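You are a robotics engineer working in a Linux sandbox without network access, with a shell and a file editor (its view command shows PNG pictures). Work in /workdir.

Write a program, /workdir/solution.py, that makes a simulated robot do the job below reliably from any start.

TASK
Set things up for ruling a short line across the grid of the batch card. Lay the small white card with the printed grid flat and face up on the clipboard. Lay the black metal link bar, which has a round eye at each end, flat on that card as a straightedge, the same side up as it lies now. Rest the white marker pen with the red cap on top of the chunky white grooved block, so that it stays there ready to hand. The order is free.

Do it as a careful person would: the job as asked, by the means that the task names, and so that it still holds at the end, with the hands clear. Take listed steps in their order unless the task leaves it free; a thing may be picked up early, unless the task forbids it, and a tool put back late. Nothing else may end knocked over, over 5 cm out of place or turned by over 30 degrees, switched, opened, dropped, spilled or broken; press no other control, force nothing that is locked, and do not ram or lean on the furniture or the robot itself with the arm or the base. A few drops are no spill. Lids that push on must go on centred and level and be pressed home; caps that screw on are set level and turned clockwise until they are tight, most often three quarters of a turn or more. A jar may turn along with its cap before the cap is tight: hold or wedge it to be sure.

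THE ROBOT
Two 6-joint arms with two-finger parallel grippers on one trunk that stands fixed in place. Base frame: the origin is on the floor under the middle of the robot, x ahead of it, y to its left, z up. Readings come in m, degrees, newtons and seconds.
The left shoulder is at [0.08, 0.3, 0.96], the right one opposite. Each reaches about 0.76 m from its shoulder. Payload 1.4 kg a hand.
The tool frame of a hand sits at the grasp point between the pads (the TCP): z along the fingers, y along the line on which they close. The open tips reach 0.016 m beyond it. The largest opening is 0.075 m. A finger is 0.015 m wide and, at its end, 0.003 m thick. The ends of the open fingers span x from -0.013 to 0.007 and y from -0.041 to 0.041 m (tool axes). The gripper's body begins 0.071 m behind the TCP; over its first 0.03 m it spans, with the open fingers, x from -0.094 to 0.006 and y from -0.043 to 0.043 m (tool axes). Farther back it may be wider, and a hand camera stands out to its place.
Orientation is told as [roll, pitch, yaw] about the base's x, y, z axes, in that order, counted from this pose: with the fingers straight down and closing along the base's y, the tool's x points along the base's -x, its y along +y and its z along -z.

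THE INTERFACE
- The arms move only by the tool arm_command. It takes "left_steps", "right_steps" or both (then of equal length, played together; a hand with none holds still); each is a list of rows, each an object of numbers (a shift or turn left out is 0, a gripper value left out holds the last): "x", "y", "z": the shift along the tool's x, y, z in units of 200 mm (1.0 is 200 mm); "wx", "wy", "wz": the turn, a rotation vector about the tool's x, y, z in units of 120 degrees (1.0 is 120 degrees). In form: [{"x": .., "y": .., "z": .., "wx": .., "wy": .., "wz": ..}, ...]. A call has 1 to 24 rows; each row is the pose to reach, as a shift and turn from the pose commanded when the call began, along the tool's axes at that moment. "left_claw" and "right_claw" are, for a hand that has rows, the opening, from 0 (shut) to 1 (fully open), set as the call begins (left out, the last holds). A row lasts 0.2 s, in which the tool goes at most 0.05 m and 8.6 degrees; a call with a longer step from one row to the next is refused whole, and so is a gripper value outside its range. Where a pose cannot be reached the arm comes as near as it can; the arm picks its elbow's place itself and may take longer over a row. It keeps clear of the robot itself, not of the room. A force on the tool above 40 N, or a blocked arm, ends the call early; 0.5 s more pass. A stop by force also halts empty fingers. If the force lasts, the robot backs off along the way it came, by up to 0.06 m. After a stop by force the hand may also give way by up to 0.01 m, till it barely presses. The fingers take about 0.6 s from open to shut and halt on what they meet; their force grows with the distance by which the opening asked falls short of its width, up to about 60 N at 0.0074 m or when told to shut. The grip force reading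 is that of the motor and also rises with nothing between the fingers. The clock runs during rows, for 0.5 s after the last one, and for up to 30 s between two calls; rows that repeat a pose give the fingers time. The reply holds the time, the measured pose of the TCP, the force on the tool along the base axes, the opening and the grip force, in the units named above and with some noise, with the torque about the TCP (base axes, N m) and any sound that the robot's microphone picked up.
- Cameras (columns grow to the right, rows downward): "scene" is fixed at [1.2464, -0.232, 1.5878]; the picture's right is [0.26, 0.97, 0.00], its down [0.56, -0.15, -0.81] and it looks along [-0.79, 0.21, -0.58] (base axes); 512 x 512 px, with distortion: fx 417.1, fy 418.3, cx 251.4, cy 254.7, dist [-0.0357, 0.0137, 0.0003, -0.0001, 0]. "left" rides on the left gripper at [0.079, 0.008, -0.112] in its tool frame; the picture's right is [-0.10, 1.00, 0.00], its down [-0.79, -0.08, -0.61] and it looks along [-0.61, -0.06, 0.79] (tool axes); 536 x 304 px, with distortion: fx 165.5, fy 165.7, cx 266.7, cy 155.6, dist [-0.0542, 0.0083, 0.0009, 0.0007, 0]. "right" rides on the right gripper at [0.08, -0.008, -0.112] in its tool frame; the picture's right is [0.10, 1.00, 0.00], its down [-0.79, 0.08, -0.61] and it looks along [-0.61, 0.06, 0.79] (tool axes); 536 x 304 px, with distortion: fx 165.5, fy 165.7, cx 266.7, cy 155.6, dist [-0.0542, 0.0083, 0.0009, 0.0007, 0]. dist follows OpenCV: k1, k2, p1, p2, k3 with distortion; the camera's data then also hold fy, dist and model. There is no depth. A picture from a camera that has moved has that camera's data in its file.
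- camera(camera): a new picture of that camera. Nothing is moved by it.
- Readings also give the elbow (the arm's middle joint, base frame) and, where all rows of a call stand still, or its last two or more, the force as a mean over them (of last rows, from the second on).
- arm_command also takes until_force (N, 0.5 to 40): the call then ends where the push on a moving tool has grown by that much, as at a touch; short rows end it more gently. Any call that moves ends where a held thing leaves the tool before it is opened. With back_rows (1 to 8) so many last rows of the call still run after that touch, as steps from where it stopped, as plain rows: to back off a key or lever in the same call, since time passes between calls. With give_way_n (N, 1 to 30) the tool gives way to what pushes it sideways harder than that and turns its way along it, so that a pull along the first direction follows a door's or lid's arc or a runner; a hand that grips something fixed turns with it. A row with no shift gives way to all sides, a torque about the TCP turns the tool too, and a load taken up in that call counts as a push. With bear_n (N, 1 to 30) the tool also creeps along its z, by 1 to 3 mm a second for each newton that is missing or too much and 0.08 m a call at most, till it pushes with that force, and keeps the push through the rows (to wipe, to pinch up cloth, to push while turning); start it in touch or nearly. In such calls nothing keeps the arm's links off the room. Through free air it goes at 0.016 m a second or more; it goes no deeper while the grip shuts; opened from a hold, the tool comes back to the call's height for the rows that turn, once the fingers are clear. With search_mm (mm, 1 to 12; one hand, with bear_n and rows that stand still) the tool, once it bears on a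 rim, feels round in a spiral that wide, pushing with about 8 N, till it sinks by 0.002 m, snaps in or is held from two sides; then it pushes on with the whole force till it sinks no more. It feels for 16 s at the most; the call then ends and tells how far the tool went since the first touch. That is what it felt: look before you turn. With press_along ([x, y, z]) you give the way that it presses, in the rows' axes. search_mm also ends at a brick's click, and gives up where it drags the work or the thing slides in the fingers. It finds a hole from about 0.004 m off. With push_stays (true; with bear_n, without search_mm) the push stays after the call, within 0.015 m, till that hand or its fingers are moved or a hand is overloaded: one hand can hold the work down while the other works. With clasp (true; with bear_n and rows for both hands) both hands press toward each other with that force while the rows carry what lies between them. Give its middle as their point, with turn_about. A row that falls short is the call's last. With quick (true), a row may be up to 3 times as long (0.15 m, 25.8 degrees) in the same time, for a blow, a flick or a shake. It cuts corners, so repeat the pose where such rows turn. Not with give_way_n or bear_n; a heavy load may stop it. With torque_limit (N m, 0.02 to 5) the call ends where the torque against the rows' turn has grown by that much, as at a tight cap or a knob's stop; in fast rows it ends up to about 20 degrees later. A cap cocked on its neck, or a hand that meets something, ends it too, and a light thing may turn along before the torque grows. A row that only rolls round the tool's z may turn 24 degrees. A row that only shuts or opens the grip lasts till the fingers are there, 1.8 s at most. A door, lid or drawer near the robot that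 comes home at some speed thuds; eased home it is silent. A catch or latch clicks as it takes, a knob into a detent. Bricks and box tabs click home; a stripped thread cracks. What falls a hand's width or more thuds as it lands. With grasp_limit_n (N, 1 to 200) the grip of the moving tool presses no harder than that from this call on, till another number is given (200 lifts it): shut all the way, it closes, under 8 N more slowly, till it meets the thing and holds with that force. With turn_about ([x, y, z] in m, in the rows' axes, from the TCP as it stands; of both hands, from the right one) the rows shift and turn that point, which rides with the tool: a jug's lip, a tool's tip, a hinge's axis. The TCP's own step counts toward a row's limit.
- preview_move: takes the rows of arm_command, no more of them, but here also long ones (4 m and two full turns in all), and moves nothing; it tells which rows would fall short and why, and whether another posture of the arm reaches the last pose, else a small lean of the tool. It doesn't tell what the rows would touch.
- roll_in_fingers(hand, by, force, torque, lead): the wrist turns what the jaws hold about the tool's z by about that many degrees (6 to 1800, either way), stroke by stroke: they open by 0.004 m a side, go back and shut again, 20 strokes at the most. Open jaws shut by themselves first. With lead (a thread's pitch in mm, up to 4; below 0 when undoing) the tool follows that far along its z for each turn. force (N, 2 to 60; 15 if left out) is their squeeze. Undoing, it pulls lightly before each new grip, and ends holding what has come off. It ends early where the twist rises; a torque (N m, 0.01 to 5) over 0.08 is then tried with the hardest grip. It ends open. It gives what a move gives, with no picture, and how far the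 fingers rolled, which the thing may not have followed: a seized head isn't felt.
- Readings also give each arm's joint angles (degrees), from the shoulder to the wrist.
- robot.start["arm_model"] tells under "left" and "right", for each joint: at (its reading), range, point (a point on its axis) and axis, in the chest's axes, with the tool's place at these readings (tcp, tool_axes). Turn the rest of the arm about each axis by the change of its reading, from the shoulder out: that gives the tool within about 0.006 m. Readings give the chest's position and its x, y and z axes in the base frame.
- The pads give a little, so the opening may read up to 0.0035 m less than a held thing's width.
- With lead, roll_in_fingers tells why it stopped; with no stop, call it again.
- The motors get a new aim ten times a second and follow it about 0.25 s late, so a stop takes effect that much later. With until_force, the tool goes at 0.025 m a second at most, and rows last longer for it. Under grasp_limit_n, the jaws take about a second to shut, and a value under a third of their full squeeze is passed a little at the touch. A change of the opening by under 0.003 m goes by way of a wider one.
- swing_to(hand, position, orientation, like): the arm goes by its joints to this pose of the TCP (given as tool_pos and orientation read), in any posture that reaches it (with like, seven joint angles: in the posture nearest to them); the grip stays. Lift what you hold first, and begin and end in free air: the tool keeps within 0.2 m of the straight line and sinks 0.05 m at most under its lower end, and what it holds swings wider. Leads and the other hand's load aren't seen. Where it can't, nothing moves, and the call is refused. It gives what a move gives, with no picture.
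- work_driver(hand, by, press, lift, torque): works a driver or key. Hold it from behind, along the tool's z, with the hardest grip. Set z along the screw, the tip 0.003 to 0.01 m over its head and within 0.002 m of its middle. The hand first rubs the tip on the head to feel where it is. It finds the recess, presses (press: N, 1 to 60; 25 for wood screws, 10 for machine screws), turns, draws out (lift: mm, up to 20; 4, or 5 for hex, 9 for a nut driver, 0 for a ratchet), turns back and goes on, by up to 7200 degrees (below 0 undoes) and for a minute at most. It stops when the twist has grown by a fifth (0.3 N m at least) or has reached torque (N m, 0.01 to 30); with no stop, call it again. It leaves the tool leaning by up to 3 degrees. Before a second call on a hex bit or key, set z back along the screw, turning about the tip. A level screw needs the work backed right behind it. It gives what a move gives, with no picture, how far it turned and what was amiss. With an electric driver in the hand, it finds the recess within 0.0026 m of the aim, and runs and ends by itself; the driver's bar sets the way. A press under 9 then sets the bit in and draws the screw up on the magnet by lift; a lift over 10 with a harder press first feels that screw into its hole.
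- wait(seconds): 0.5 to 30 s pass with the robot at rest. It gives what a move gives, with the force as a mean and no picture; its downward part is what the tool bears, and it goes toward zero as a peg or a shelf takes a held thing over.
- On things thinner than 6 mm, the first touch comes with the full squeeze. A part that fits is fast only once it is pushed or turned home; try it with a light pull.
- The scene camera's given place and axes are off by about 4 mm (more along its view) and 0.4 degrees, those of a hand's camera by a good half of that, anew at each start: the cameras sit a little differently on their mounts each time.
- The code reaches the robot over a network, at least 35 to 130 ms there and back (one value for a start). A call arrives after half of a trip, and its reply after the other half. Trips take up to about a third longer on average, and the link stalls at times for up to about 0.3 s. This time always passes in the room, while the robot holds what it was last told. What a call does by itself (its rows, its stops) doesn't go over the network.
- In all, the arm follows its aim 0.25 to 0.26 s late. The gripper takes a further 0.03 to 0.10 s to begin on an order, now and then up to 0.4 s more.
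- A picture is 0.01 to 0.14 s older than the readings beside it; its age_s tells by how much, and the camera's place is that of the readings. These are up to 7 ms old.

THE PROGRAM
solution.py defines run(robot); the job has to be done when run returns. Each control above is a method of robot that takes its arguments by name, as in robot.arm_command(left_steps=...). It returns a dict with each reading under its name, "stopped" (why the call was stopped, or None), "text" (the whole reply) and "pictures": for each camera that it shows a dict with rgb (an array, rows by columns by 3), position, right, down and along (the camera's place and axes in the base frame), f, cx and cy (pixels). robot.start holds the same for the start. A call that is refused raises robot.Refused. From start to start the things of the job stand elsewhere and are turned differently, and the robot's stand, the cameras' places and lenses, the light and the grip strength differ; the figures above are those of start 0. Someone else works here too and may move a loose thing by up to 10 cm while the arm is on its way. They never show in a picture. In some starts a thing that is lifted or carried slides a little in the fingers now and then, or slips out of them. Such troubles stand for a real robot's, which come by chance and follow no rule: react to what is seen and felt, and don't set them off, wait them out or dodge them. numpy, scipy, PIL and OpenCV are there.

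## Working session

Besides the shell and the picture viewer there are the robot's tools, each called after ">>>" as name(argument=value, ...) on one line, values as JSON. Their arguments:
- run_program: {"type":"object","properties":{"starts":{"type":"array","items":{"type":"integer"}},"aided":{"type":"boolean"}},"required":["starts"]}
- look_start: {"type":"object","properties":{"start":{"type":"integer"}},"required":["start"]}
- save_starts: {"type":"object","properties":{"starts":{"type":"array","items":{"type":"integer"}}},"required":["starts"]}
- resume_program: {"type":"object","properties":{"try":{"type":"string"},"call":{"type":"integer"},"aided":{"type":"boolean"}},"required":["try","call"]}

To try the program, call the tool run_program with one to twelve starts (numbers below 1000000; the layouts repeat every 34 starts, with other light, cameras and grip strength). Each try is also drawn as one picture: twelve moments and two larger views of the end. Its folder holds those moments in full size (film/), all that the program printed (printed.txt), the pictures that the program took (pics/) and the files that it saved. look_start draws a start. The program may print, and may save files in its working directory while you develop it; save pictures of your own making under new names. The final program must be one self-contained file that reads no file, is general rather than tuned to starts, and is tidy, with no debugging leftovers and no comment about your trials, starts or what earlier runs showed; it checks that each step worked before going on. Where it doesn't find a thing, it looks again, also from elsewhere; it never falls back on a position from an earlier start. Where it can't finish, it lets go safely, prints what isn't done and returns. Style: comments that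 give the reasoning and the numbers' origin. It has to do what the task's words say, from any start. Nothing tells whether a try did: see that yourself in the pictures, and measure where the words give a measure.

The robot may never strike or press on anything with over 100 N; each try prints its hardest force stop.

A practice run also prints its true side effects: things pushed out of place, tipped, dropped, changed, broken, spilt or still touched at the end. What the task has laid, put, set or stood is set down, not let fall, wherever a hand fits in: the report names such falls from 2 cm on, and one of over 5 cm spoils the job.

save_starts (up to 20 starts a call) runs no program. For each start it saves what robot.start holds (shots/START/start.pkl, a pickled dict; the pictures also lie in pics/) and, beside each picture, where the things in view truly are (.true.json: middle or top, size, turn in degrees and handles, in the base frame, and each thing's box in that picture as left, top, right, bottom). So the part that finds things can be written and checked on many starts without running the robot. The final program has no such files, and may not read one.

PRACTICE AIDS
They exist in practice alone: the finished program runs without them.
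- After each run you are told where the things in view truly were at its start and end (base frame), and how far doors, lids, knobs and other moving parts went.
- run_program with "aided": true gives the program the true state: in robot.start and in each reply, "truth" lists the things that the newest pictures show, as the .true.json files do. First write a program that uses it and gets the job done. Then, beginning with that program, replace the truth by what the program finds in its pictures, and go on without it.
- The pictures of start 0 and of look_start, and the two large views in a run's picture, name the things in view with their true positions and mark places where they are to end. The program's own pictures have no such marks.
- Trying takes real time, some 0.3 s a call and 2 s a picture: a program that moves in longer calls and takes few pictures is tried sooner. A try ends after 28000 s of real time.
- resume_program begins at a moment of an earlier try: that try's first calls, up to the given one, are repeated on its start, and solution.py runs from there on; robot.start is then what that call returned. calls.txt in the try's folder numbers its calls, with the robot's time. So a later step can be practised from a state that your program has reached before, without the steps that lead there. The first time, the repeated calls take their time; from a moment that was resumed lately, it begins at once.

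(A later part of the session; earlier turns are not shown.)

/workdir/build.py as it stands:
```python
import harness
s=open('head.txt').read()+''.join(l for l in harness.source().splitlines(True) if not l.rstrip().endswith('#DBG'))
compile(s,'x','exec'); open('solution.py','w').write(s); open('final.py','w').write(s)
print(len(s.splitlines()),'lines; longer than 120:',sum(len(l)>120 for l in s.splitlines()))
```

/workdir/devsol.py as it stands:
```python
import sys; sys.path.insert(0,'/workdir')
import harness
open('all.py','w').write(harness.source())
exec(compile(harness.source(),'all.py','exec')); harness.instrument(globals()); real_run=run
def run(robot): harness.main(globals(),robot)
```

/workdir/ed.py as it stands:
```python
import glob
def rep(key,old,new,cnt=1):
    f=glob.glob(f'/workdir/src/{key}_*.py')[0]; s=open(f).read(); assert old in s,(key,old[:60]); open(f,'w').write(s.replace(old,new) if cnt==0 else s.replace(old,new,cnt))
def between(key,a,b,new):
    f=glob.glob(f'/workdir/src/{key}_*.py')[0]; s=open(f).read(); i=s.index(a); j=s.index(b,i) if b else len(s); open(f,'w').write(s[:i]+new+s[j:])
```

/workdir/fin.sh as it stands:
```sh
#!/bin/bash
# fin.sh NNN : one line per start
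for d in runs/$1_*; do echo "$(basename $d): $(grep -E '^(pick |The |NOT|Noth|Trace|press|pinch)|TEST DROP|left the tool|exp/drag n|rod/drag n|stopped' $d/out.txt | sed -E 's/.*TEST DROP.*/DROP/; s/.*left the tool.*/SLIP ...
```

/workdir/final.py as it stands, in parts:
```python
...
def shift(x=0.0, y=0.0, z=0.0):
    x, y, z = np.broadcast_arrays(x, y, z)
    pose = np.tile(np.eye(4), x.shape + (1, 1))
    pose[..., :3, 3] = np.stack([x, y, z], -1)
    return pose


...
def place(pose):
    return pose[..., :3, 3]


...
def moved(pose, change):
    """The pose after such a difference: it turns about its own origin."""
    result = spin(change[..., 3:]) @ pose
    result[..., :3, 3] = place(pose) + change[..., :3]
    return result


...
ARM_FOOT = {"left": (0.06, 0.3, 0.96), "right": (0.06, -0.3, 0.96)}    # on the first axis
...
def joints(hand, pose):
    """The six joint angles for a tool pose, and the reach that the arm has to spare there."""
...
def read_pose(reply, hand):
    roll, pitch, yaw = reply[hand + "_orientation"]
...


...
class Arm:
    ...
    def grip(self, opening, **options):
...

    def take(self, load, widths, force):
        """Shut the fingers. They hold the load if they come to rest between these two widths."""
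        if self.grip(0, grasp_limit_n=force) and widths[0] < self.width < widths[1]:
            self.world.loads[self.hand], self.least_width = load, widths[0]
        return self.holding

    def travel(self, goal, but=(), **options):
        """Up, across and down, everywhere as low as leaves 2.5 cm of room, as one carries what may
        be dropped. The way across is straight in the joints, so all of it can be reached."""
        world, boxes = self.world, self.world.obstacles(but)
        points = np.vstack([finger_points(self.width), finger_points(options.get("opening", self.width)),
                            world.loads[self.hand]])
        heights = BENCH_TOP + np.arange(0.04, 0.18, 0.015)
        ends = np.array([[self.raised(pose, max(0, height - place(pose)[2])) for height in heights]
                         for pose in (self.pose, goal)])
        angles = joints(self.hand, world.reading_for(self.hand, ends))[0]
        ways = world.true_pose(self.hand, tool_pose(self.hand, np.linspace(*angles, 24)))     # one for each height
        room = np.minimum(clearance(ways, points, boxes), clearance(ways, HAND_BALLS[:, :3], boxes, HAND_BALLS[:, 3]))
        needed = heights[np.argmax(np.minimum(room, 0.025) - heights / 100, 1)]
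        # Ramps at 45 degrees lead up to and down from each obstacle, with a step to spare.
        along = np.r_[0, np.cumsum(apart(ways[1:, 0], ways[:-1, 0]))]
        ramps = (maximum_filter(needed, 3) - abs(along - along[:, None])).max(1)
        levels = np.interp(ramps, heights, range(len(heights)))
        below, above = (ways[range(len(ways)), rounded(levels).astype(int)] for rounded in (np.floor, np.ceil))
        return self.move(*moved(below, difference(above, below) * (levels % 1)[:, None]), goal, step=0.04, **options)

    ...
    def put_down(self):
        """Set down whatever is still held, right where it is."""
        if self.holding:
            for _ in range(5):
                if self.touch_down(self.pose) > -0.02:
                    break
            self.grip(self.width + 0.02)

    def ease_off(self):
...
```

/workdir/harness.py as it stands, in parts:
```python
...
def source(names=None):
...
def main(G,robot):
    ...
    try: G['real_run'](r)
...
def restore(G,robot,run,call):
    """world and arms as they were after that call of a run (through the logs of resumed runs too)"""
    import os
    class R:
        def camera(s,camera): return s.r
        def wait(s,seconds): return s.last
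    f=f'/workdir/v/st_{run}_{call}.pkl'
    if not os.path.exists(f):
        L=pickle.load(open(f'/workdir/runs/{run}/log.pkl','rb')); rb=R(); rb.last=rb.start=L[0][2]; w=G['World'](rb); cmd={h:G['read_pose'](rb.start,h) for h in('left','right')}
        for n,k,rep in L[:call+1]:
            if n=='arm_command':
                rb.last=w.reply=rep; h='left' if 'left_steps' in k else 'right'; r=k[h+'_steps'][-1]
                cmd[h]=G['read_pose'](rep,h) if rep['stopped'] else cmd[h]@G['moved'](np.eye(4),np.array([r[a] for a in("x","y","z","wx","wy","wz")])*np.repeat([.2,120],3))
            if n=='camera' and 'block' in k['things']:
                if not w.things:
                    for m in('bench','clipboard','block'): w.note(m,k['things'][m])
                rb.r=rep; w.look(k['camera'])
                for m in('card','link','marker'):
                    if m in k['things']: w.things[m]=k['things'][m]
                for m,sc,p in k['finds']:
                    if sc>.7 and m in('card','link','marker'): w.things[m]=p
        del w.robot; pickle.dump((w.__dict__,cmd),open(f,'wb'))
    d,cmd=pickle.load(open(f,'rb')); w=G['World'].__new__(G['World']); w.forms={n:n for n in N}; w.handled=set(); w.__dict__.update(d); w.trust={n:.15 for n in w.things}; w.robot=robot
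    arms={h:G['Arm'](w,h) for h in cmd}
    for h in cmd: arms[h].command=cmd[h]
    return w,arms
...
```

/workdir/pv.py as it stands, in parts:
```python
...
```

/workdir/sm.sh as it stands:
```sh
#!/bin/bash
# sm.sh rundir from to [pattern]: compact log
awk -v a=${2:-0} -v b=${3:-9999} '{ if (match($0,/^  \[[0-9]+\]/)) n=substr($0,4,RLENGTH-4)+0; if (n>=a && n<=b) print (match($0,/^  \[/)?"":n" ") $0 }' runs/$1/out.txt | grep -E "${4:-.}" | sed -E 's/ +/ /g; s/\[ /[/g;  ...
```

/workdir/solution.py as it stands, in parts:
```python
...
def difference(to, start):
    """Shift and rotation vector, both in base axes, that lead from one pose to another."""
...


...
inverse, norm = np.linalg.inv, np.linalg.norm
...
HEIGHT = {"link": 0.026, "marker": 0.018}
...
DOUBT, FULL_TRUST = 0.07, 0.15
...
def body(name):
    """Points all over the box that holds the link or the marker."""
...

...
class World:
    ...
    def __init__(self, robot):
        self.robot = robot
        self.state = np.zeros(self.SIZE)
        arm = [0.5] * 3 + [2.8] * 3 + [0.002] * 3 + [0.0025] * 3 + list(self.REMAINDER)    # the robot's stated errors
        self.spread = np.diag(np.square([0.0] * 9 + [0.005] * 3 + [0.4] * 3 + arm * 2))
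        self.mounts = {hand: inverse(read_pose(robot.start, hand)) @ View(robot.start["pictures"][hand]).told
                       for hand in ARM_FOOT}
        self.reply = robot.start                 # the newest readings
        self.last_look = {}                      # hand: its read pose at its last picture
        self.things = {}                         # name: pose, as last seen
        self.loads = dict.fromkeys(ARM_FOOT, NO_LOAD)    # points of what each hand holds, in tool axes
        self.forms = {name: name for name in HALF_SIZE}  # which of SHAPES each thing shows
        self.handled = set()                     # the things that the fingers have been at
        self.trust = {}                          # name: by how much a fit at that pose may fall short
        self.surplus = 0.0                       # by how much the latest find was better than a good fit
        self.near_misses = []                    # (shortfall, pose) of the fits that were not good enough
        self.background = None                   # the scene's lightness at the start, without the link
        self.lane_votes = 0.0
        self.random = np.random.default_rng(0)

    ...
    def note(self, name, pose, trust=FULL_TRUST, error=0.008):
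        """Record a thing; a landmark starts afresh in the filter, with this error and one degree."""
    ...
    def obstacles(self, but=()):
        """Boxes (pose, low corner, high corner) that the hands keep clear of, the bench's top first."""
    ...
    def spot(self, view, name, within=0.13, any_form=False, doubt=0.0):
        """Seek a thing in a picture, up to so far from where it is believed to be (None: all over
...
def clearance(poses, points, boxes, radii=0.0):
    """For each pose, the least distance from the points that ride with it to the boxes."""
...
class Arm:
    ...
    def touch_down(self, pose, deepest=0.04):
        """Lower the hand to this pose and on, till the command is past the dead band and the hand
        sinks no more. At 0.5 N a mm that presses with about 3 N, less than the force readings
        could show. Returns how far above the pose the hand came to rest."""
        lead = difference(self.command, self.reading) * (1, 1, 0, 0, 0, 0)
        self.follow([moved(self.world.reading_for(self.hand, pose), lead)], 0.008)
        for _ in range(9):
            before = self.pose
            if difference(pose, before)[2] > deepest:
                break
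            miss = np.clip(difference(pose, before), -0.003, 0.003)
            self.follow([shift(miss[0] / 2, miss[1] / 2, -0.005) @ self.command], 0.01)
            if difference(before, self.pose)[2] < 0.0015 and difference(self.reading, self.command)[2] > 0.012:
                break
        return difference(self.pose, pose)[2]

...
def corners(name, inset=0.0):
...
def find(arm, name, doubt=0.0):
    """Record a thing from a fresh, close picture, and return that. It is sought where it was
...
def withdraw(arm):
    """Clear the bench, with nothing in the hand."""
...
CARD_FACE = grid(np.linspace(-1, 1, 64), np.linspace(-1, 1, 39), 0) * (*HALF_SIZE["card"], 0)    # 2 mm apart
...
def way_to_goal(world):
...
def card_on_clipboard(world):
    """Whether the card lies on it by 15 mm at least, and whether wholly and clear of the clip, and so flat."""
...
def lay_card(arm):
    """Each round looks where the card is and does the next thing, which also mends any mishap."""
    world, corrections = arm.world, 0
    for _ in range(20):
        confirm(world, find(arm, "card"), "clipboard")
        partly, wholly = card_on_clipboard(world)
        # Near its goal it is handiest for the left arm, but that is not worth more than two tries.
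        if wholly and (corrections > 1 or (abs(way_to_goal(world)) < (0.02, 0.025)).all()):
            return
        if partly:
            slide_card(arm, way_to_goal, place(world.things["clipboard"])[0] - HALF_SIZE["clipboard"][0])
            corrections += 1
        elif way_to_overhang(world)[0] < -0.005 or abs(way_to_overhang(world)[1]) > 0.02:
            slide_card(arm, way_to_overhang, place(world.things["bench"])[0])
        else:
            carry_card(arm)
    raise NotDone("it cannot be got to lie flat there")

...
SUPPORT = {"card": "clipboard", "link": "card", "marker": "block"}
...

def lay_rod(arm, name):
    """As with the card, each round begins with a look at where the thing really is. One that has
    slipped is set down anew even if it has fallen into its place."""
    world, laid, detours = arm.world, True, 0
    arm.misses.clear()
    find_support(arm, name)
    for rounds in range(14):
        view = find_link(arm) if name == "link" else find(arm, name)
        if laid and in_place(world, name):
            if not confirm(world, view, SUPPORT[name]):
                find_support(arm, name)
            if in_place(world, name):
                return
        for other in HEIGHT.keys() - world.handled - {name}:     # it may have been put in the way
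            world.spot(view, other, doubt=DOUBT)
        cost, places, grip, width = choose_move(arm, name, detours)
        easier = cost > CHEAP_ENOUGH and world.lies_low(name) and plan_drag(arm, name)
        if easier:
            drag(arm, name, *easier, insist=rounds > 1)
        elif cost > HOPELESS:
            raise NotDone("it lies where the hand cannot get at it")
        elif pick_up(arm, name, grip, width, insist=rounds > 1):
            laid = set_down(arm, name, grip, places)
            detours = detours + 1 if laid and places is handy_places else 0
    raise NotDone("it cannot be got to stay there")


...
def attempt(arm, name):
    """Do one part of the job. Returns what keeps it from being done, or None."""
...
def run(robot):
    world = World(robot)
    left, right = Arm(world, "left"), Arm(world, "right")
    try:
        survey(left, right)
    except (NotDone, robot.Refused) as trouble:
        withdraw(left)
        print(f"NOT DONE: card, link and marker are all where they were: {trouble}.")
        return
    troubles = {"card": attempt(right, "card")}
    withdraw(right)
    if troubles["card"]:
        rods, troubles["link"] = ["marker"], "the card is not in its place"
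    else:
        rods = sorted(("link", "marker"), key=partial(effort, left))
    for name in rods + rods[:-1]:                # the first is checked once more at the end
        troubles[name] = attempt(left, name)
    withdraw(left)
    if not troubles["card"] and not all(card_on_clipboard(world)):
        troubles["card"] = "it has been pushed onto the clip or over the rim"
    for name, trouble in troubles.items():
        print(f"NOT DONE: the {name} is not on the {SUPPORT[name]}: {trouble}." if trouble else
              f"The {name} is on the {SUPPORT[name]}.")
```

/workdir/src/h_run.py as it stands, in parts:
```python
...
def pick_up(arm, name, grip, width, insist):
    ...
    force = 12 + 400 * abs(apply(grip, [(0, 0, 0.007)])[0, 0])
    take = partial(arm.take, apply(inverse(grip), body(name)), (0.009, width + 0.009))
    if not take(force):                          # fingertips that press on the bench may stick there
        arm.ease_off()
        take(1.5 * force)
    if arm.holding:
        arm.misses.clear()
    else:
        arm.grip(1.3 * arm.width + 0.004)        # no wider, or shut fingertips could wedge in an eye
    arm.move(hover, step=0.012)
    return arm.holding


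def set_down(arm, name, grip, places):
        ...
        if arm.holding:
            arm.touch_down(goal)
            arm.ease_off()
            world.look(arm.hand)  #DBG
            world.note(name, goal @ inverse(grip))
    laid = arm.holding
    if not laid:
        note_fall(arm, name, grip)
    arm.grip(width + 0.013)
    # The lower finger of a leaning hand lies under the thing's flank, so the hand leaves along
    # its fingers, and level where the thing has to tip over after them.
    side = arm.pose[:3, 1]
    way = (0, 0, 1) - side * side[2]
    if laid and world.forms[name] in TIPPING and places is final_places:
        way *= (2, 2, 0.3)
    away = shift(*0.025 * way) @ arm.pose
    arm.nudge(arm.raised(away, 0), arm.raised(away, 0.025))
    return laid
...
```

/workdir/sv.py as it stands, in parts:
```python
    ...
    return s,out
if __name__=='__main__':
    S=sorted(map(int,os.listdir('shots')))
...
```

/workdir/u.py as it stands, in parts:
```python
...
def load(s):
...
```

View /workdir/v/a.png

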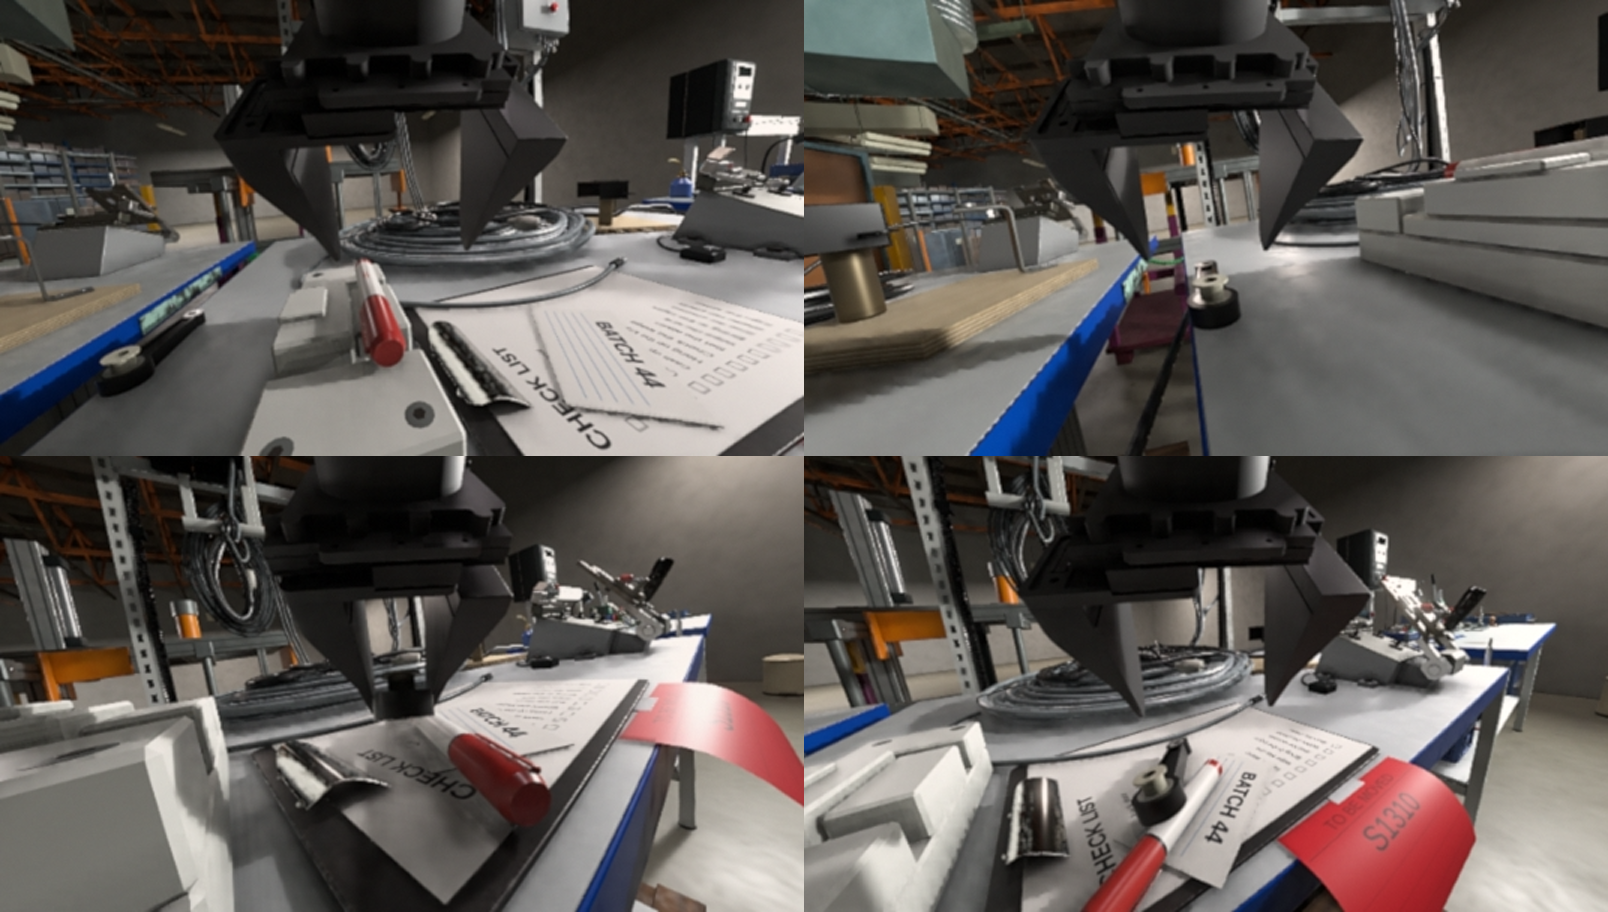

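```bash
cd /workdir && cp devsol.py solution.py && W=6 K=0.8 python pv.py 060_start2018 left 90 330
```

```text
(no output)
```

View /workdir/v/a.png

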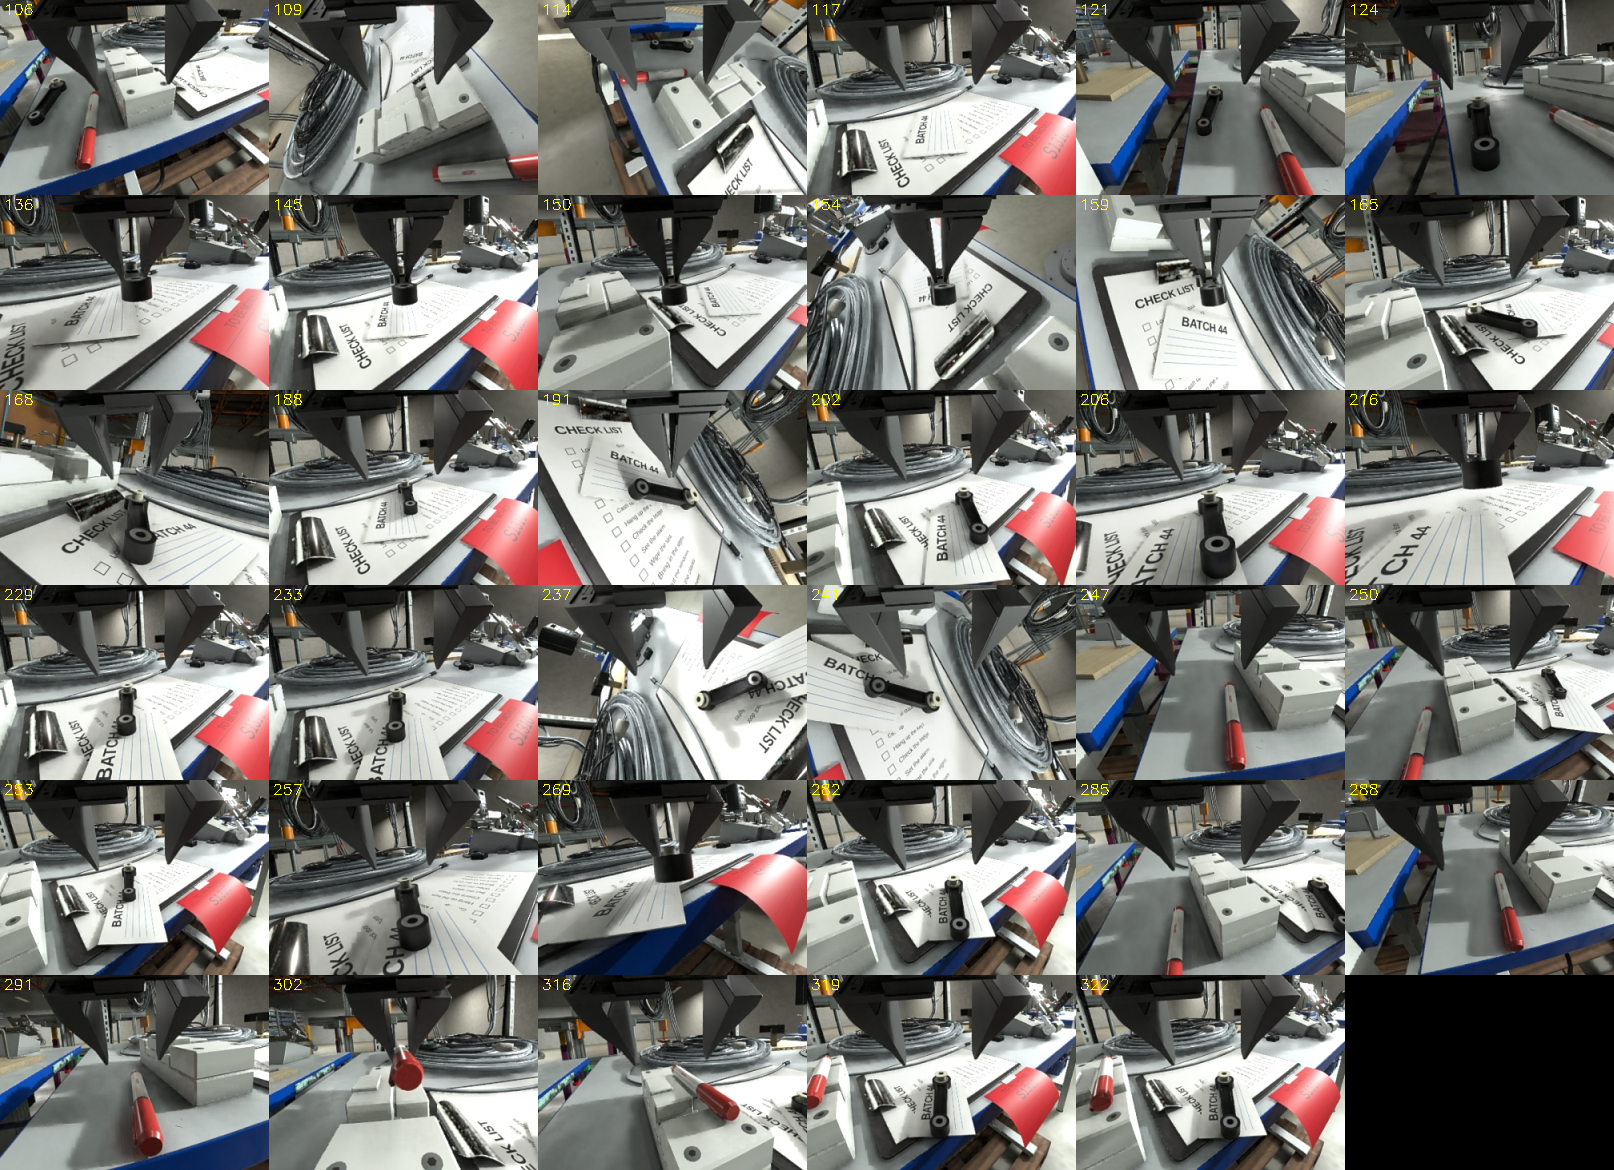

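>>> run_program(starts=[2023,2018], aided=true)

```text
start 2023: the program ran to its end; ended at 293 s after 156 calls; force stops 0; side effects: none; picture: runs/061_start2023/film.png
truly, at the start (base frame, m): index card middle [0.569, -0.389, 0.901], turned 96.0 degrees; clipboard middle [0.636, -0.013, 0.91], turned 2.0 degrees; link arm middle [0.744, 0.388, 0.907], turned 176.0 degrees; marker pen middle [0.697, 0.307, 0.909], turned 166.0 degrees; white nest block middle [0.645, 0.204, 0.935], turned 0.0 degrees; near fixture clamp middle [0.587, -0.537, 1.013], turned to 31.0 degrees (shut 0.0, open 95.0); black link arm bush middle [0.701, 0.39, 0.92], slid to 0.0 (shut 0.0, open 0.01); purple nutrunner bit middle [0.546, -0.85, 0.889], turned to 0.0 degrees (shut 0.0, open 360.0); near fixture swing stop middle [0.72, -0.413, 1.043], turned to -90.0 degrees (shut -90.0, open 0.0); red tag middle [0.493, -0.095, 0.879], turned 0.0 degrees; sensor lead middle [0.781, -0.5, 0.931]; thin grey lead middle [0.794, 0.115, 0.906]
truly, at the end (base frame, m): index card middle [0.604, 0.017, 0.906], turned 150.0 degrees; clipboard middle [0.632, -0.017, 0.91], turned 2.0 degrees; link arm middle [0.602, 0.016, 0.914], turned 150.0 degrees; marker pen middle [0.643, 0.183, 0.969], turned 180.0 degrees; white nest block middle [0.645, 0.204, 0.935], turned 0.0 degrees; red tag middle [0.493, -0.095, 0.879], turned 0.0 degrees; near fixture clamp middle [0.587, -0.537, 1.013], turned to 31.0 degrees (shut 0.0, open 95.0); black link arm bush middle [0.565, 0.037, 0.927], slid to 0.0 (shut 0.0, open 0.01); near fixture swing stop middle [0.72, -0.413, 1.043], turned to -90.0 degrees (shut -90.0, open 0.0)
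truly, parts that move: near fixture clamp turns from 0 (shut) to 95 (open) degrees: 31 at the start, 31 to 31 on the way, 31 at the end; black link arm bush slides from 0 (shut) to 10 (open) mm: 0 at the start, 0 to 0 on the way, 0 at the end; purple nutrunner bit turns from 0 (shut) to 360 (open) degrees: 0 at the start, 0 to 0 on the way, 0 at the end; near fixture swing stop turns from -90 (shut) to 0 (open) degrees: -90 at the start, -90 to -90 on the way, -90 at the end

start 2018: the program ran to its end; ended at 318 s after 174 calls; force stops 0; side effects: none; picture: runs/061_start2018/film.png
truly, at the start (base frame, m): index card middle [0.605, -0.337, 0.901], turned -37.0 degrees; clipboard middle [0.636, -0.063, 0.91], turned 2.0 degrees; link arm middle [0.657, 0.32, 0.907], turned -14.0 degrees; marker pen middle [0.568, 0.244, 0.909], turned 171.0 degrees; white nest block middle [0.645, 0.154, 0.935], turned 0.0 degrees; red tag middle [0.493, -0.145, 0.879], turned 0.0 degrees; black link arm bush middle [0.699, 0.309, 0.92], slid to 0.0 (shut 0.0, open 0.01); round sensor connector middle [0.735, -0.245, 0.907], turned 9.0 degrees; near fixture clamp middle [0.587, -0.587, 1.013], turned to 31.0 degrees (shut 0.0, open 95.0); near fixture swing stop middle [0.72, -0.463, 1.043], turned to -90.0 degrees (shut -90.0, open 0.0)
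truly, at the end (base frame, m): index card middle [0.611, -0.062, 0.906], turned -23.0 degrees; clipboard middle [0.635, -0.063, 0.91], turned 2.0 degrees; link arm middle [0.614, -0.06, 0.914], turned -22.0 degrees; marker pen middle [0.626, 0.14, 0.968], turned 180.0 degrees; white nest block middle [0.645, 0.156, 0.935], turned 0.0 degrees; red tag middle [0.493, -0.145, 0.879], turned 0.0 degrees; near fixture clamp middle [0.587, -0.587, 1.013], turned to 31.0 degrees (shut 0.0, open 95.0); black link arm bush middle [0.654, -0.077, 0.926], slid to 0.0 (shut 0.0, open 0.01); near fixture swing stop middle [0.72, -0.463, 1.043], turned to -90.0 degrees (shut -90.0, open 0.0); round sensor connector middle [0.731, -0.25, 0.907], turned 7.0 degrees
truly, parts that move: black link arm bush slides from 0 (shut) to 10 (open) mm: 0 at the start, 0 to 0 on the way, 0 at the end; near fixture clamp turns from 0 (shut) to 95 (open) degrees: 31 at the start, 31 to 31 on the way, 31 at the end; near fixture swing stop turns from -90 (shut) to 0 (open) degrees: -90 at the start, -90 to -90 on the way, -90 at the end
```

```bash
cd /workdir && cp final.py solution.py; ./fin.sh 061; ./sm.sh 061_start2023 108 150 | grep -vE "wait|camera" | cut -c1-170 | head -60; python - <<'E'
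import cv2,numpy as np,glob
def crop(f,box,k=4):
    im=np.ascontiguousarray(cv2.imread(f)[::-1,::-1]); x0,y0,x1,y1=box
    return cv2.resize(im[y0:y1,x0:x1],None,fx=k,fy=k,interpolation=cv2.INTER_CUBIC)
print([f[-12:-4] for f in sorted(glob.glob('runs/061_start2023/pics/*left.png'))])
fs=sorted(glob.glob('runs/061_start2023/pics/*left.png'))
b=(205,95,335,215)
ims=[crop(f,b,3) for f in ('runs/060_start2023/pics/157_left.png',fs[-4],'runs/060_start2018/pics/136_left.png','runs/060_start2018/pics/145_left.png')]
im=np.hstack(ims); im=np.uint8(255*(im/255.)**0.55)
cv2.imwrite('v/a.png',im)
E
```

```text
061_start2018: p P l2f The left hand has lost what it held. SLIP l1f l2f m0f c+ l+ m+ 
061_start2023: p P m0f l13f c+ m+ l+ 
 [109] look left fit 0.49
109 TRUE marker=[0.643, 0.183, 0.969] y180 t0
109 spot marker ok 0.67 [656 177 958] 177 err [13 -5] -3
109 spot block NO 0.47 [648 201 900] 1 err [3 -2] 1
 [110] look scene fit 0.59
110 spot block ok 0.68 [647 202 900] -0 err [2 -1] -0
 [111] 212s look_at/travel/move n9 [549 19 1004] lead [-2 -1 -4] 0 F [-3 3 -1] w 75 0 
 [113] look left fit 0.49
113 spot card ok 0.77 [607 13 904] 149 err [3 -3] -1
 [114] 218s look_at/travel/move n14 [648 386 1027] lead [-0 0 2] 0 F [-2 0 -1] w 75 0 
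 [116] look left fit 0.59
116 spot link ok 0.73 [749 386 900] 177 err [5 -1] 1
116 pick link 13 final_places [48 0 17] 5 48.0
 [117] 227s pick_up/travel/move n5 [681 386 961] lead [1 -0 -2] 0 F [-17 -3 -4] w 68 0 
 [119] look left fit 0.60
119 spot link NO 0.52 [679 389 900] -45 err [-64 1] 139
 [120] look scene fit 0.60
120 spot link ok 0.85 [748 386 900] 176 err [4 -1] 0
 [121] 232s pick_up/settle/nudge n3 [689 388 942] lead [3 -2 -2] 0 F [-9 -1 -2] w 68 0 
 [122] 232s pick_up/settle/nudge n1 [693 387 943] lead [1 -2 -3] 0 F [-9 0 -2] w 68 0 
 [123] 233s pick_up/settle/nudge n1 [691 386 937] lead [0 -2 3] 0 F [2 2 -1] w 68 0 
 [124] 235s pick_up/touch_down n5 [700 386 924] lead [1 -0 -5] 0 F [-2 0 1] w 68 0 
 [125] 236s pick_up/touch_down n1 [701 386 922] lead [0 -0 -8] 0 F [3 0 2] w 68 0 
 [126] 236s pick_up/touch_down n1 [702 388 918] lead [-1 -0 -9] 0 F [5 1 2] w 68 0 
 [127] 237s pick_up/touch_down n1 [702 387 918] lead [-2 -0 -14] 1 F [6 1 6] w 68 0 
 [128] 240s pick_up/take/grip n4 [704 386 917] lead [-3 0 -13] 1 F [6 2 4] w 31 28 
 [129] 242s pick_up/move n9 [681 384 937] lead [2 1 21] 2 F [1 0 -3] w 31 28 
 [130] 246s bring_over/travel/move n15 [584 73 941] lead [1 -2 11] 1 F [1 -1 0] w 31 27 
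 [132] look left fit 0.46
132 TRUE link=[0.62, 0.057, 0.924] y150 t9
132 spot card ok 0.73 [607 13 904] 149 err [3 -3] -1
 [133] 250s set_down/move n5 [560 41 939] lead [1 -2 13] 1 F [6 -4 0] w 31 27 
 [134] 251s set_down/settle/nudge n1 [562 40 939] lead [1 -4 13] 2 F [7 -2 0] w 31 27 
 [135] 253s set_down/touch_down n7 [563 34 932] lead [-0 -0 -9] 1 F [-8 5 1] w 31 27 
 [136] 254s set_down/touch_down n1 [565 34 931] lead [-3 1 -13] 1 F [2 -1 4] w 31 27 
 [137] 255s set_down/ease_off n3 [566 35 931] lead [-0 -0 -0] 0 F [5 -3 1] w 31 27 
 [138] 257s attempt/set_down/grip n4 [566 34 931] lead [-0 0 -0] 0 F [0 -1 0] w 44 0 
 [139] 259s set_down/nudge n9 [566 34 968] lead [-1 -1 11] 1 F [2 -1 -2] w 44 0 
 [140] 262s look_at/travel/move n7 [545 16 1002] lead [-0 -1 -3] 0 F [2 0 0] w 75 0 
 [142] look left fit 0.52
142 TRUE link=[0.602, 0.016, 0.914] y150 t0
142 spot link ok 0.78 [606 11 904] 150 err [4 -4] -0
142 spot card ok 0.64 [607 14 904] 150 err [3 -2] 0
 [143] 267s look_at/travel/move n10 [570 237 1024] lead [-2 3 5] 0 F [-3 0 -2] w 75 0 
 [145] look left fit 0.65
145 spot block NO 0.45 [648 202 900] -1 err [3 -1] -1
 [146] look scene fit 0.63
146 spot block ok 0.72 [647 202 900] -0 err [2 -1] -0
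 [147] 272s look_at/travel/move n1 [569 237 1025] lead [-2 3 4] 0 F [6 -1 2] w 75 0 
 [149] look left fit 0.66
149 spot block NO 0.42 [648 201 900] -0 err [3 -2] -0
 [150] 279s look_at/travel/move n16 [529 261 1084] lead [-2 -0 5] 1 F [3 0 1] w 75 0 
['000_left', '090_left', '094_left', '099_left', '102_left', '106_left', '109_left', '123_left', '134_left', '138_left', '142_left', '145_left', '159_left', '170_left', '173_left', '177_left', '180_left', '184_left']
```

View /workdir/v/a.png

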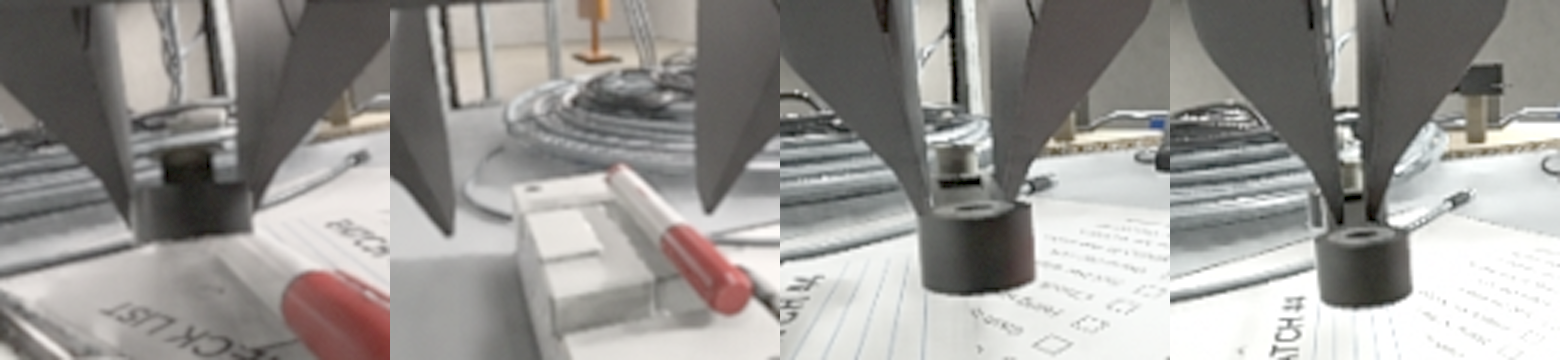

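```bash
cd /workdir && cat > cl.py <<'E'
from harness import *
exec(source('abcdefgh'))
import collections
def commands(L):
    cmd={h:read_pose(L[0][2],h) for h in ARM_FOOT}
    for i,(n,k,rep) in enumerate(L):
        if n=='arm_command':
            h='left' if 'left_steps' in k else 'right'
            rows=np.array([[r[a] for a in("x","y","z","wx","wy","wz")] for r in k[h+'_steps']])*np.repeat([.2,120],3)
            way=cmd[h]@moved(np.eye(4),rows); start=cmd[h]
            cmd[h]=read_pose(rep,h) if rep['stopped'] else way[-1]
            yield i,h,start,way,rep
if __name__=='__main__':
    L=pickle.load(open('runs/061_start2023/log.pkl','rb'))
    for i,h,start,way,rep in commands(L):
        if i in(128,129,130):
            print(i,'read',place(read_pose(rep,h))*1000)
            a,sp=joints(h,way)
            if i>128:
              for p,j,s in zip(way,a,sp): print('   ',place(p)*1000,'cam',place(p@shift(.079,0,-.112))*1000,j,round(s*1000))
    R=[]
    for r in sorted(glob.glob('runs/05[5-8]*/log.pkl'))+glob.glob('runs/061*/log.pkl'):
        for i,h,start,way,rep in commands(pickle.load(open(r,'rb'))):
            if not rep['stopped'] and place(way[-1])[2]-place(start)[2]>.02 and len(way)>3: R.append((joints(h,way[-1])[1]*1000,(place(way[-1])-place(read_pose(rep,h)))[2]*1000))
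    R=np.array(R)
    for a,b in((0,10),(10,15),(15,22),(22,30),(30,50),(50,100),(100,400)):
        m=(R[:,0]>a)&(R[:,0]<b)
        if m.any(): print(a,b,m.sum(),np.percentile(R[m,1],[10,50,90,100]))
E
python cl.py
```

```text
128 read [705.4 386.4 914.6]
129 read [682.2 383.7 935.5]
    [700.9 387.  903.8] cam [565.2 391.9 922.4] [ 8.5 60.2 41.7 31.3 -5.6 10.2] 15
    [699.5 386.8 908.2] cam [563.8 391.7 926.8] [ 8.5 59.6 41.8 31.8 -5.6 10.2] 15
    [697.5 386.6 914.9] cam [561.8 391.3 933.5] [ 8.5 58.8 41.8 32.6 -5.5 10.2] 15
    [694.8 386.2 923.7] cam [559.1 390.8 942.3] [ 8.5 57.8 41.6 33.7 -5.5 10.1] 15
    [691.4 385.8 934.8] cam [555.7 390.2 953.4] [ 8.5 56.7 41.2 35.2 -5.5 10. ] 15
    [688.7 385.5 943.7] cam [552.9 389.7 962.3] [ 8.5 55.9 40.7 36.6 -5.4 10. ] 14
    [686.6 385.3 950.4] cam [550.9 389.3 969. ] [ 8.5 55.3 40.2 37.6 -5.4  9.9] 14
    [685.3 385.1 954.8] cam [549.5 389.1 973.4] [ 8.5 55.  39.8 38.3 -5.4  9.9] 13
    [684.6 385.  957. ] cam [548.9 389.  975.6] [ 8.5 54.8 39.6 38.7 -5.3  9.9] 13
130 read [586.   76.1 937.9]
    [680.3 383.7 954.3] cam [545.1 387.9 976.4] [ 8.5 55.3 38.5 40.9 -5.5  9.8] 12
    [678.5 373.3 953.2] cam [543.7 379.5 976.9] [ 7.5 55.  38.9 41.4 -5.4  9.7] 12
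    [678.  352.3 955.1] cam [543.3 362.6 978.4] [ 5.6 53.6 41.2 40.4 -5.2  9.6] 15
    [667.3 334.1 973.1] cam [532.9 347.8 996.2] [ 3.9 49.4 44.8 40.9 -5.   9.5] 19
    [651.1 310.9 996.5] cam [ 517.1  329.1 1019.2] [ 1.7 44.1 48.9 41.9 -4.8  9.4] 24
    [ 641.2  281.5 1012.1] cam [ 508.1  305.8 1034.4] [-1.2 41.4 50.1 43.2 -4.5  9.2] 26
    [ 634.7  248.  1020.4] cam [ 503.   279.3 1042.1] [-4.7 40.1 50.5 43.8 -4.1  9. ] 26
    [ 627.8  213.6 1026.5] cam [ 497.9  252.  1047.7] [-8.2 39.2 50.6 44.2 -3.8  8.8] 26
    [ 620.8  176.2 1026.4] cam [ 493.4  222.3 1046.9] [-12.1  38.8  51.5  43.4  -3.4   8.5] 28
    [ 611.4  139.4 1026.2] cam [ 486.8  193.1 1046.1] [-16.   38.4  52.5  42.6  -3.    8.3] 29
    [ 606.   113.6 1001.7] cam [ 483.7  172.4 1021.1] [-18.7  37.6  59.5  36.1  -2.8   8.1] 41
    [599.1  94.1 980.1] cam [478.7 156.8 999.1] [-20.8  37.1  65.4  30.6  -2.6   8. ] 52
    [590.6  78.2 967.5] cam [472.  144.3 986.1] [-22.6  36.4  69.4  27.1  -2.4   7.8] 60
    [587.6  73.5 956.7] cam [469.6 140.6 975.2] [-23.2  36.3  72.1  24.5  -2.3   7.8] 65
    [587.6  73.5 949.1] cam [469.6 140.6 967.6] [-23.2  36.5  73.5  22.9  -2.3   7.8] 69
0 10 2 [0.2 1.3 2.5 2.8]
10 15 34 [-7.2 -0.1 13.1 21.5]
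15 22 43 [-5.   1.6 12.6 18.5]
22 30 62 [-4.3  4.1  9.4 12.8]
30 50 74 [-2.3  4.7  9.1 15.1]
50 100 48 [ 0.7  8.8 13.7 18. ]
100 400 67 [-0.7  0.7  9.  12.6]
```

```bash
cd /workdir && grep -n "DBG" src/*.py | cut -c1-170; python - <<'E'
from ed import *
# shut fingers stay shut
rep('e','''    def take(self, load, widths, force):
''','''    def let_go(self, by):
        """Open by so much. Fingers that have shut on nothing stay shut, for they may stand in an
        eye of the link or in the hollow of its shank, and would wedge themselves there."""
        if self.holding or self.width > 0.003:
            self.grip(self.width + by)

    def take(self, load, widths, force):
''')
rep('e','''            self.grip(self.width + 0.02)
''','''            self.let_go(0.02)
''')
rep('h','''        arm.grip(1.3 * arm.width + 0.004)        # no wider, or shut fingertips could wedge in an eye
''','''        arm.let_go(0.012)
''')
rep('h','''    arm.grip(width + 0.013)
''','''    arm.let_go(width + 0.013 - arm.width)
''')
# more height on the high stretches
rep('e','''        # Ramps at 45 degrees''','''        needed += (needed - heights[0]) / 5      # friction keeps a hand that has climbed up to 2 cm too low
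        # Ramps at 45 degrees''')
E
grep -n "def lay_rod" -B14 -A90 src/h_run.py | grep -n DBG
```

```text
src/d_world.py:164:        view.fit = 0.0  #DBG
src/d_world.py:245:        view.fit = fit  #DBG
src/d_world.py:316:        self.tried = []  #DBG
src/d_world.py:325:                self.tried.append((score, candidate, form))  #DBG
src/d_world.py:335:                    self.last_score = self.tried[-1]  #DBG
src/d_world.py:338:        self.last_score = self.last_score if found else max(self.tried + [(0, pose, name)], key=lambda t: t[0])  #DBG
src/d_world.py:361:        self.traced = score, pose  #DBG
src/d_world.py:362:        print("      trace", round(score, 2), place(pose) * 1000, round(yaw_of(pose)))  #DBG
src/d_world.py:379:        print("      side", form, [[int(100 * f[0]) for f in v] for v in fits.values()], self.robot.tr("link"))  #DBG
src/f_job.py:206:    print("press", swerve[merit.argmax()], tilt[merit.argmax()], roll[merit.argmax()], merit.max().round(3))  #DBG
src/f_job.py:280:    print("pinch", heading[best], tilt[best], roll[best], turned[best], round(cost[best], 1), "goal", place(goals[best]) * 1000, yaw_of(goals[best]).roun
src/f_job.py:298:    world.look(arm.hand)  #DBG
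src/f_job.py:333:    world.look(arm.hand)  #DBG
src/f_job.py:340:    world.look(arm.hand)  #DBG
src/f_job.py:342:    world.look(arm.hand)  #DBG
src/g_rods.py:126:            print("  drag", along, course, length, round(least, 1), PRESSES[cost.argmin()], place(track[-1]) * 1000, yaw_of(track[-1]).round())  #DBG
src/h_run.py:10:    print("pick", arm.world.forms[name], round(cost, 1), places.__name__, place(grip) * 1000, np.degrees(np.arcsin(grip[2, 1])).round(), np.degrees(np.arc
src/h_run.py:36:        world.look(arm.hand)  #DBG
src/h_run.py:64:    world.look(arm.hand)  #DBG
src/h_run.py:105:            world.look(arm.hand)  #DBG
```

```bash
cd /workdir && python - <<'E'
from ed import *
rep('h','arm.let_go(width + 0.013 - arm.width)','arm.let_go(0.013)')
rep('d','''        self.trust = {} ''','''        self.touches = 0                         # how often a hand has come down on something
        self.trust = {} ''')
rep('e','''        lead = difference(self.command, self.reading) * (1, 1, 0, 0, 0, 0)
''','''        self.world.touches += 1
        lead = difference(self.command, self.reading) * (1, 1, 0, 0, 0, 0)
''')
rep('f','''        if wholly and (corrections > 1 or (abs(way_to_goal(world)) < (0.02, 0.025)).all()):
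''','''        if wholly and (corrections > 1 or "link" in world.handled or (abs(way_to_goal(world)) < (0.02, 0.025)).all()):
''')
rep('h','''def lay_rod(arm, name):
''','''def marker_on_card(arm):
    try:
        find(arm, "marker")
    except NotDone:
        return False
    return clearance(arm.world.things["card"], CARD_FACE, arm.world.obstacles(["link", "block", "clipboard"])[-1:]) < 0.02


def lay_rod(arm, name):
''')
between('h','def marker_on_card','def lay_rod','''def marker_near_card(arm):
    try:
        find(arm, "marker")
    except NotDone:
        return False
    things = arm.world.things
    return clearance(things["marker"], body("marker"), [(things["card"], *corners("card")[[0, -1]])]) < 0.02


''')
rep('h','''        for other in HEIGHT.keys() - world.handled - {name}:''','''        if name == "link" and name in world.handled:
            # Gone astray, it may have taken the card along, or swept the marker off the block onto it.
            if norm(place(world.things[name] - world.things["card"])) < 0.1:
                world.spot(view, "card", doubt=DOUBT)
            if "marker" in world.handled and marker_near_card(arm):
                lay_rod(arm, "marker")
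                continue
        for other in HEIGHT.keys() - world.handled - {name}:''')
between('h','''    troubles = {"card": attempt(right, "card")}''',None,'''    troubles = {"card": attempt(right, "card")}
    if troubles["card"]:
        parts, troubles["link"] = ["marker"], "the card is not in its place"
    else:
        parts = sorted(("link", "marker"), key=partial(effort, left)) + ["card"]
    # Work on one thing may disturb the others, so they take turns till each has been seen since.
    seen = set()
    for name in 3 * parts:
        # The card is seen along with the link; it needs a turn only if it has been pushed half off.
        if name not in seen and (name != "card" or card_on_clipboard(world) == (True, False)):
            arm, other = (right, left) if name == "card" else (left, right)
            withdraw(other)
            touches, troubles[name] = world.touches, attempt(arm, name)
            seen = {name} if world.touches > touches else seen | {name}
    for arm in (left, right):
        withdraw(arm)
    if not troubles["card"] and not all(card_on_clipboard(world)):
        troubles["card"] = "it has been pushed onto the clip or over the rim"
    for name, trouble in troubles.items():
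        print(f"NOT DONE: the {name} is not on the {SUPPORT[name]}: {trouble}." if trouble else
              f"The {name} is on the {SUPPORT[name]}.")
''')
E
python build.py
cat >> harness.py <<'E'

def mend_rig(G,robot):
    """test rig: the marker is first laid on the card while believed on the block; later the card is slid over the rim with the link on it"""
    att=G['attempt']; G['effort']=lambda arm,name: name=='link'; todo=['marker','link']
    g=np.random.default_rng(int(abs(robot.start['pictures']['scene']['f'])*1000))
    def a2(arm,name):
        t=att(arm,name); w=arm.world
        if name=='card': a2.right=arm
        if name in todo and not t:
            todo.remove(name)
            if name=='marker':
                was=w.things['marker']; off=g.uniform(-.025,.025)
                def pl(world,n):
                    s,e=G['grid'](np.arange(-42,43,6),[0,180]).T
                    return world.things['card']@G['lying'](0,off,.0015,s+e),(s/20)**2
                c,grip,width=G['plan_move'](arm,'marker',pl)
                if G['pick_up'](arm,'marker',grip,width,True): G['set_down'](arm,'marker',grip,pl)
                w.note('marker',was); print('RIG marker')
            else:
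                G['withdraw'](arm); r=a2.right; G['find'](r,'card'); b=G['place'](w.things['clipboard'])
                aim=G['place'](w.things['card'])[:2]+((-.04,0) if g.random()<.6 else (-.03,.03))
                G['slide_card'](r,lambda w:aim-G['place'](w.things['card'])[:2],b[0]-.114); G['withdraw'](r); att(arm,'link'); print('RIG card',G['card_on_clipboard'](w))
        print('RESULT',name,t)
        return t
    G['attempt']=a2; main(G,robot)
E
sed 's/harness.main(/harness.mend_rig(/' devsol.py > devmend.py; cp devmend.py solution.py
```

```text
1833 lines; longer than 120: 0
```

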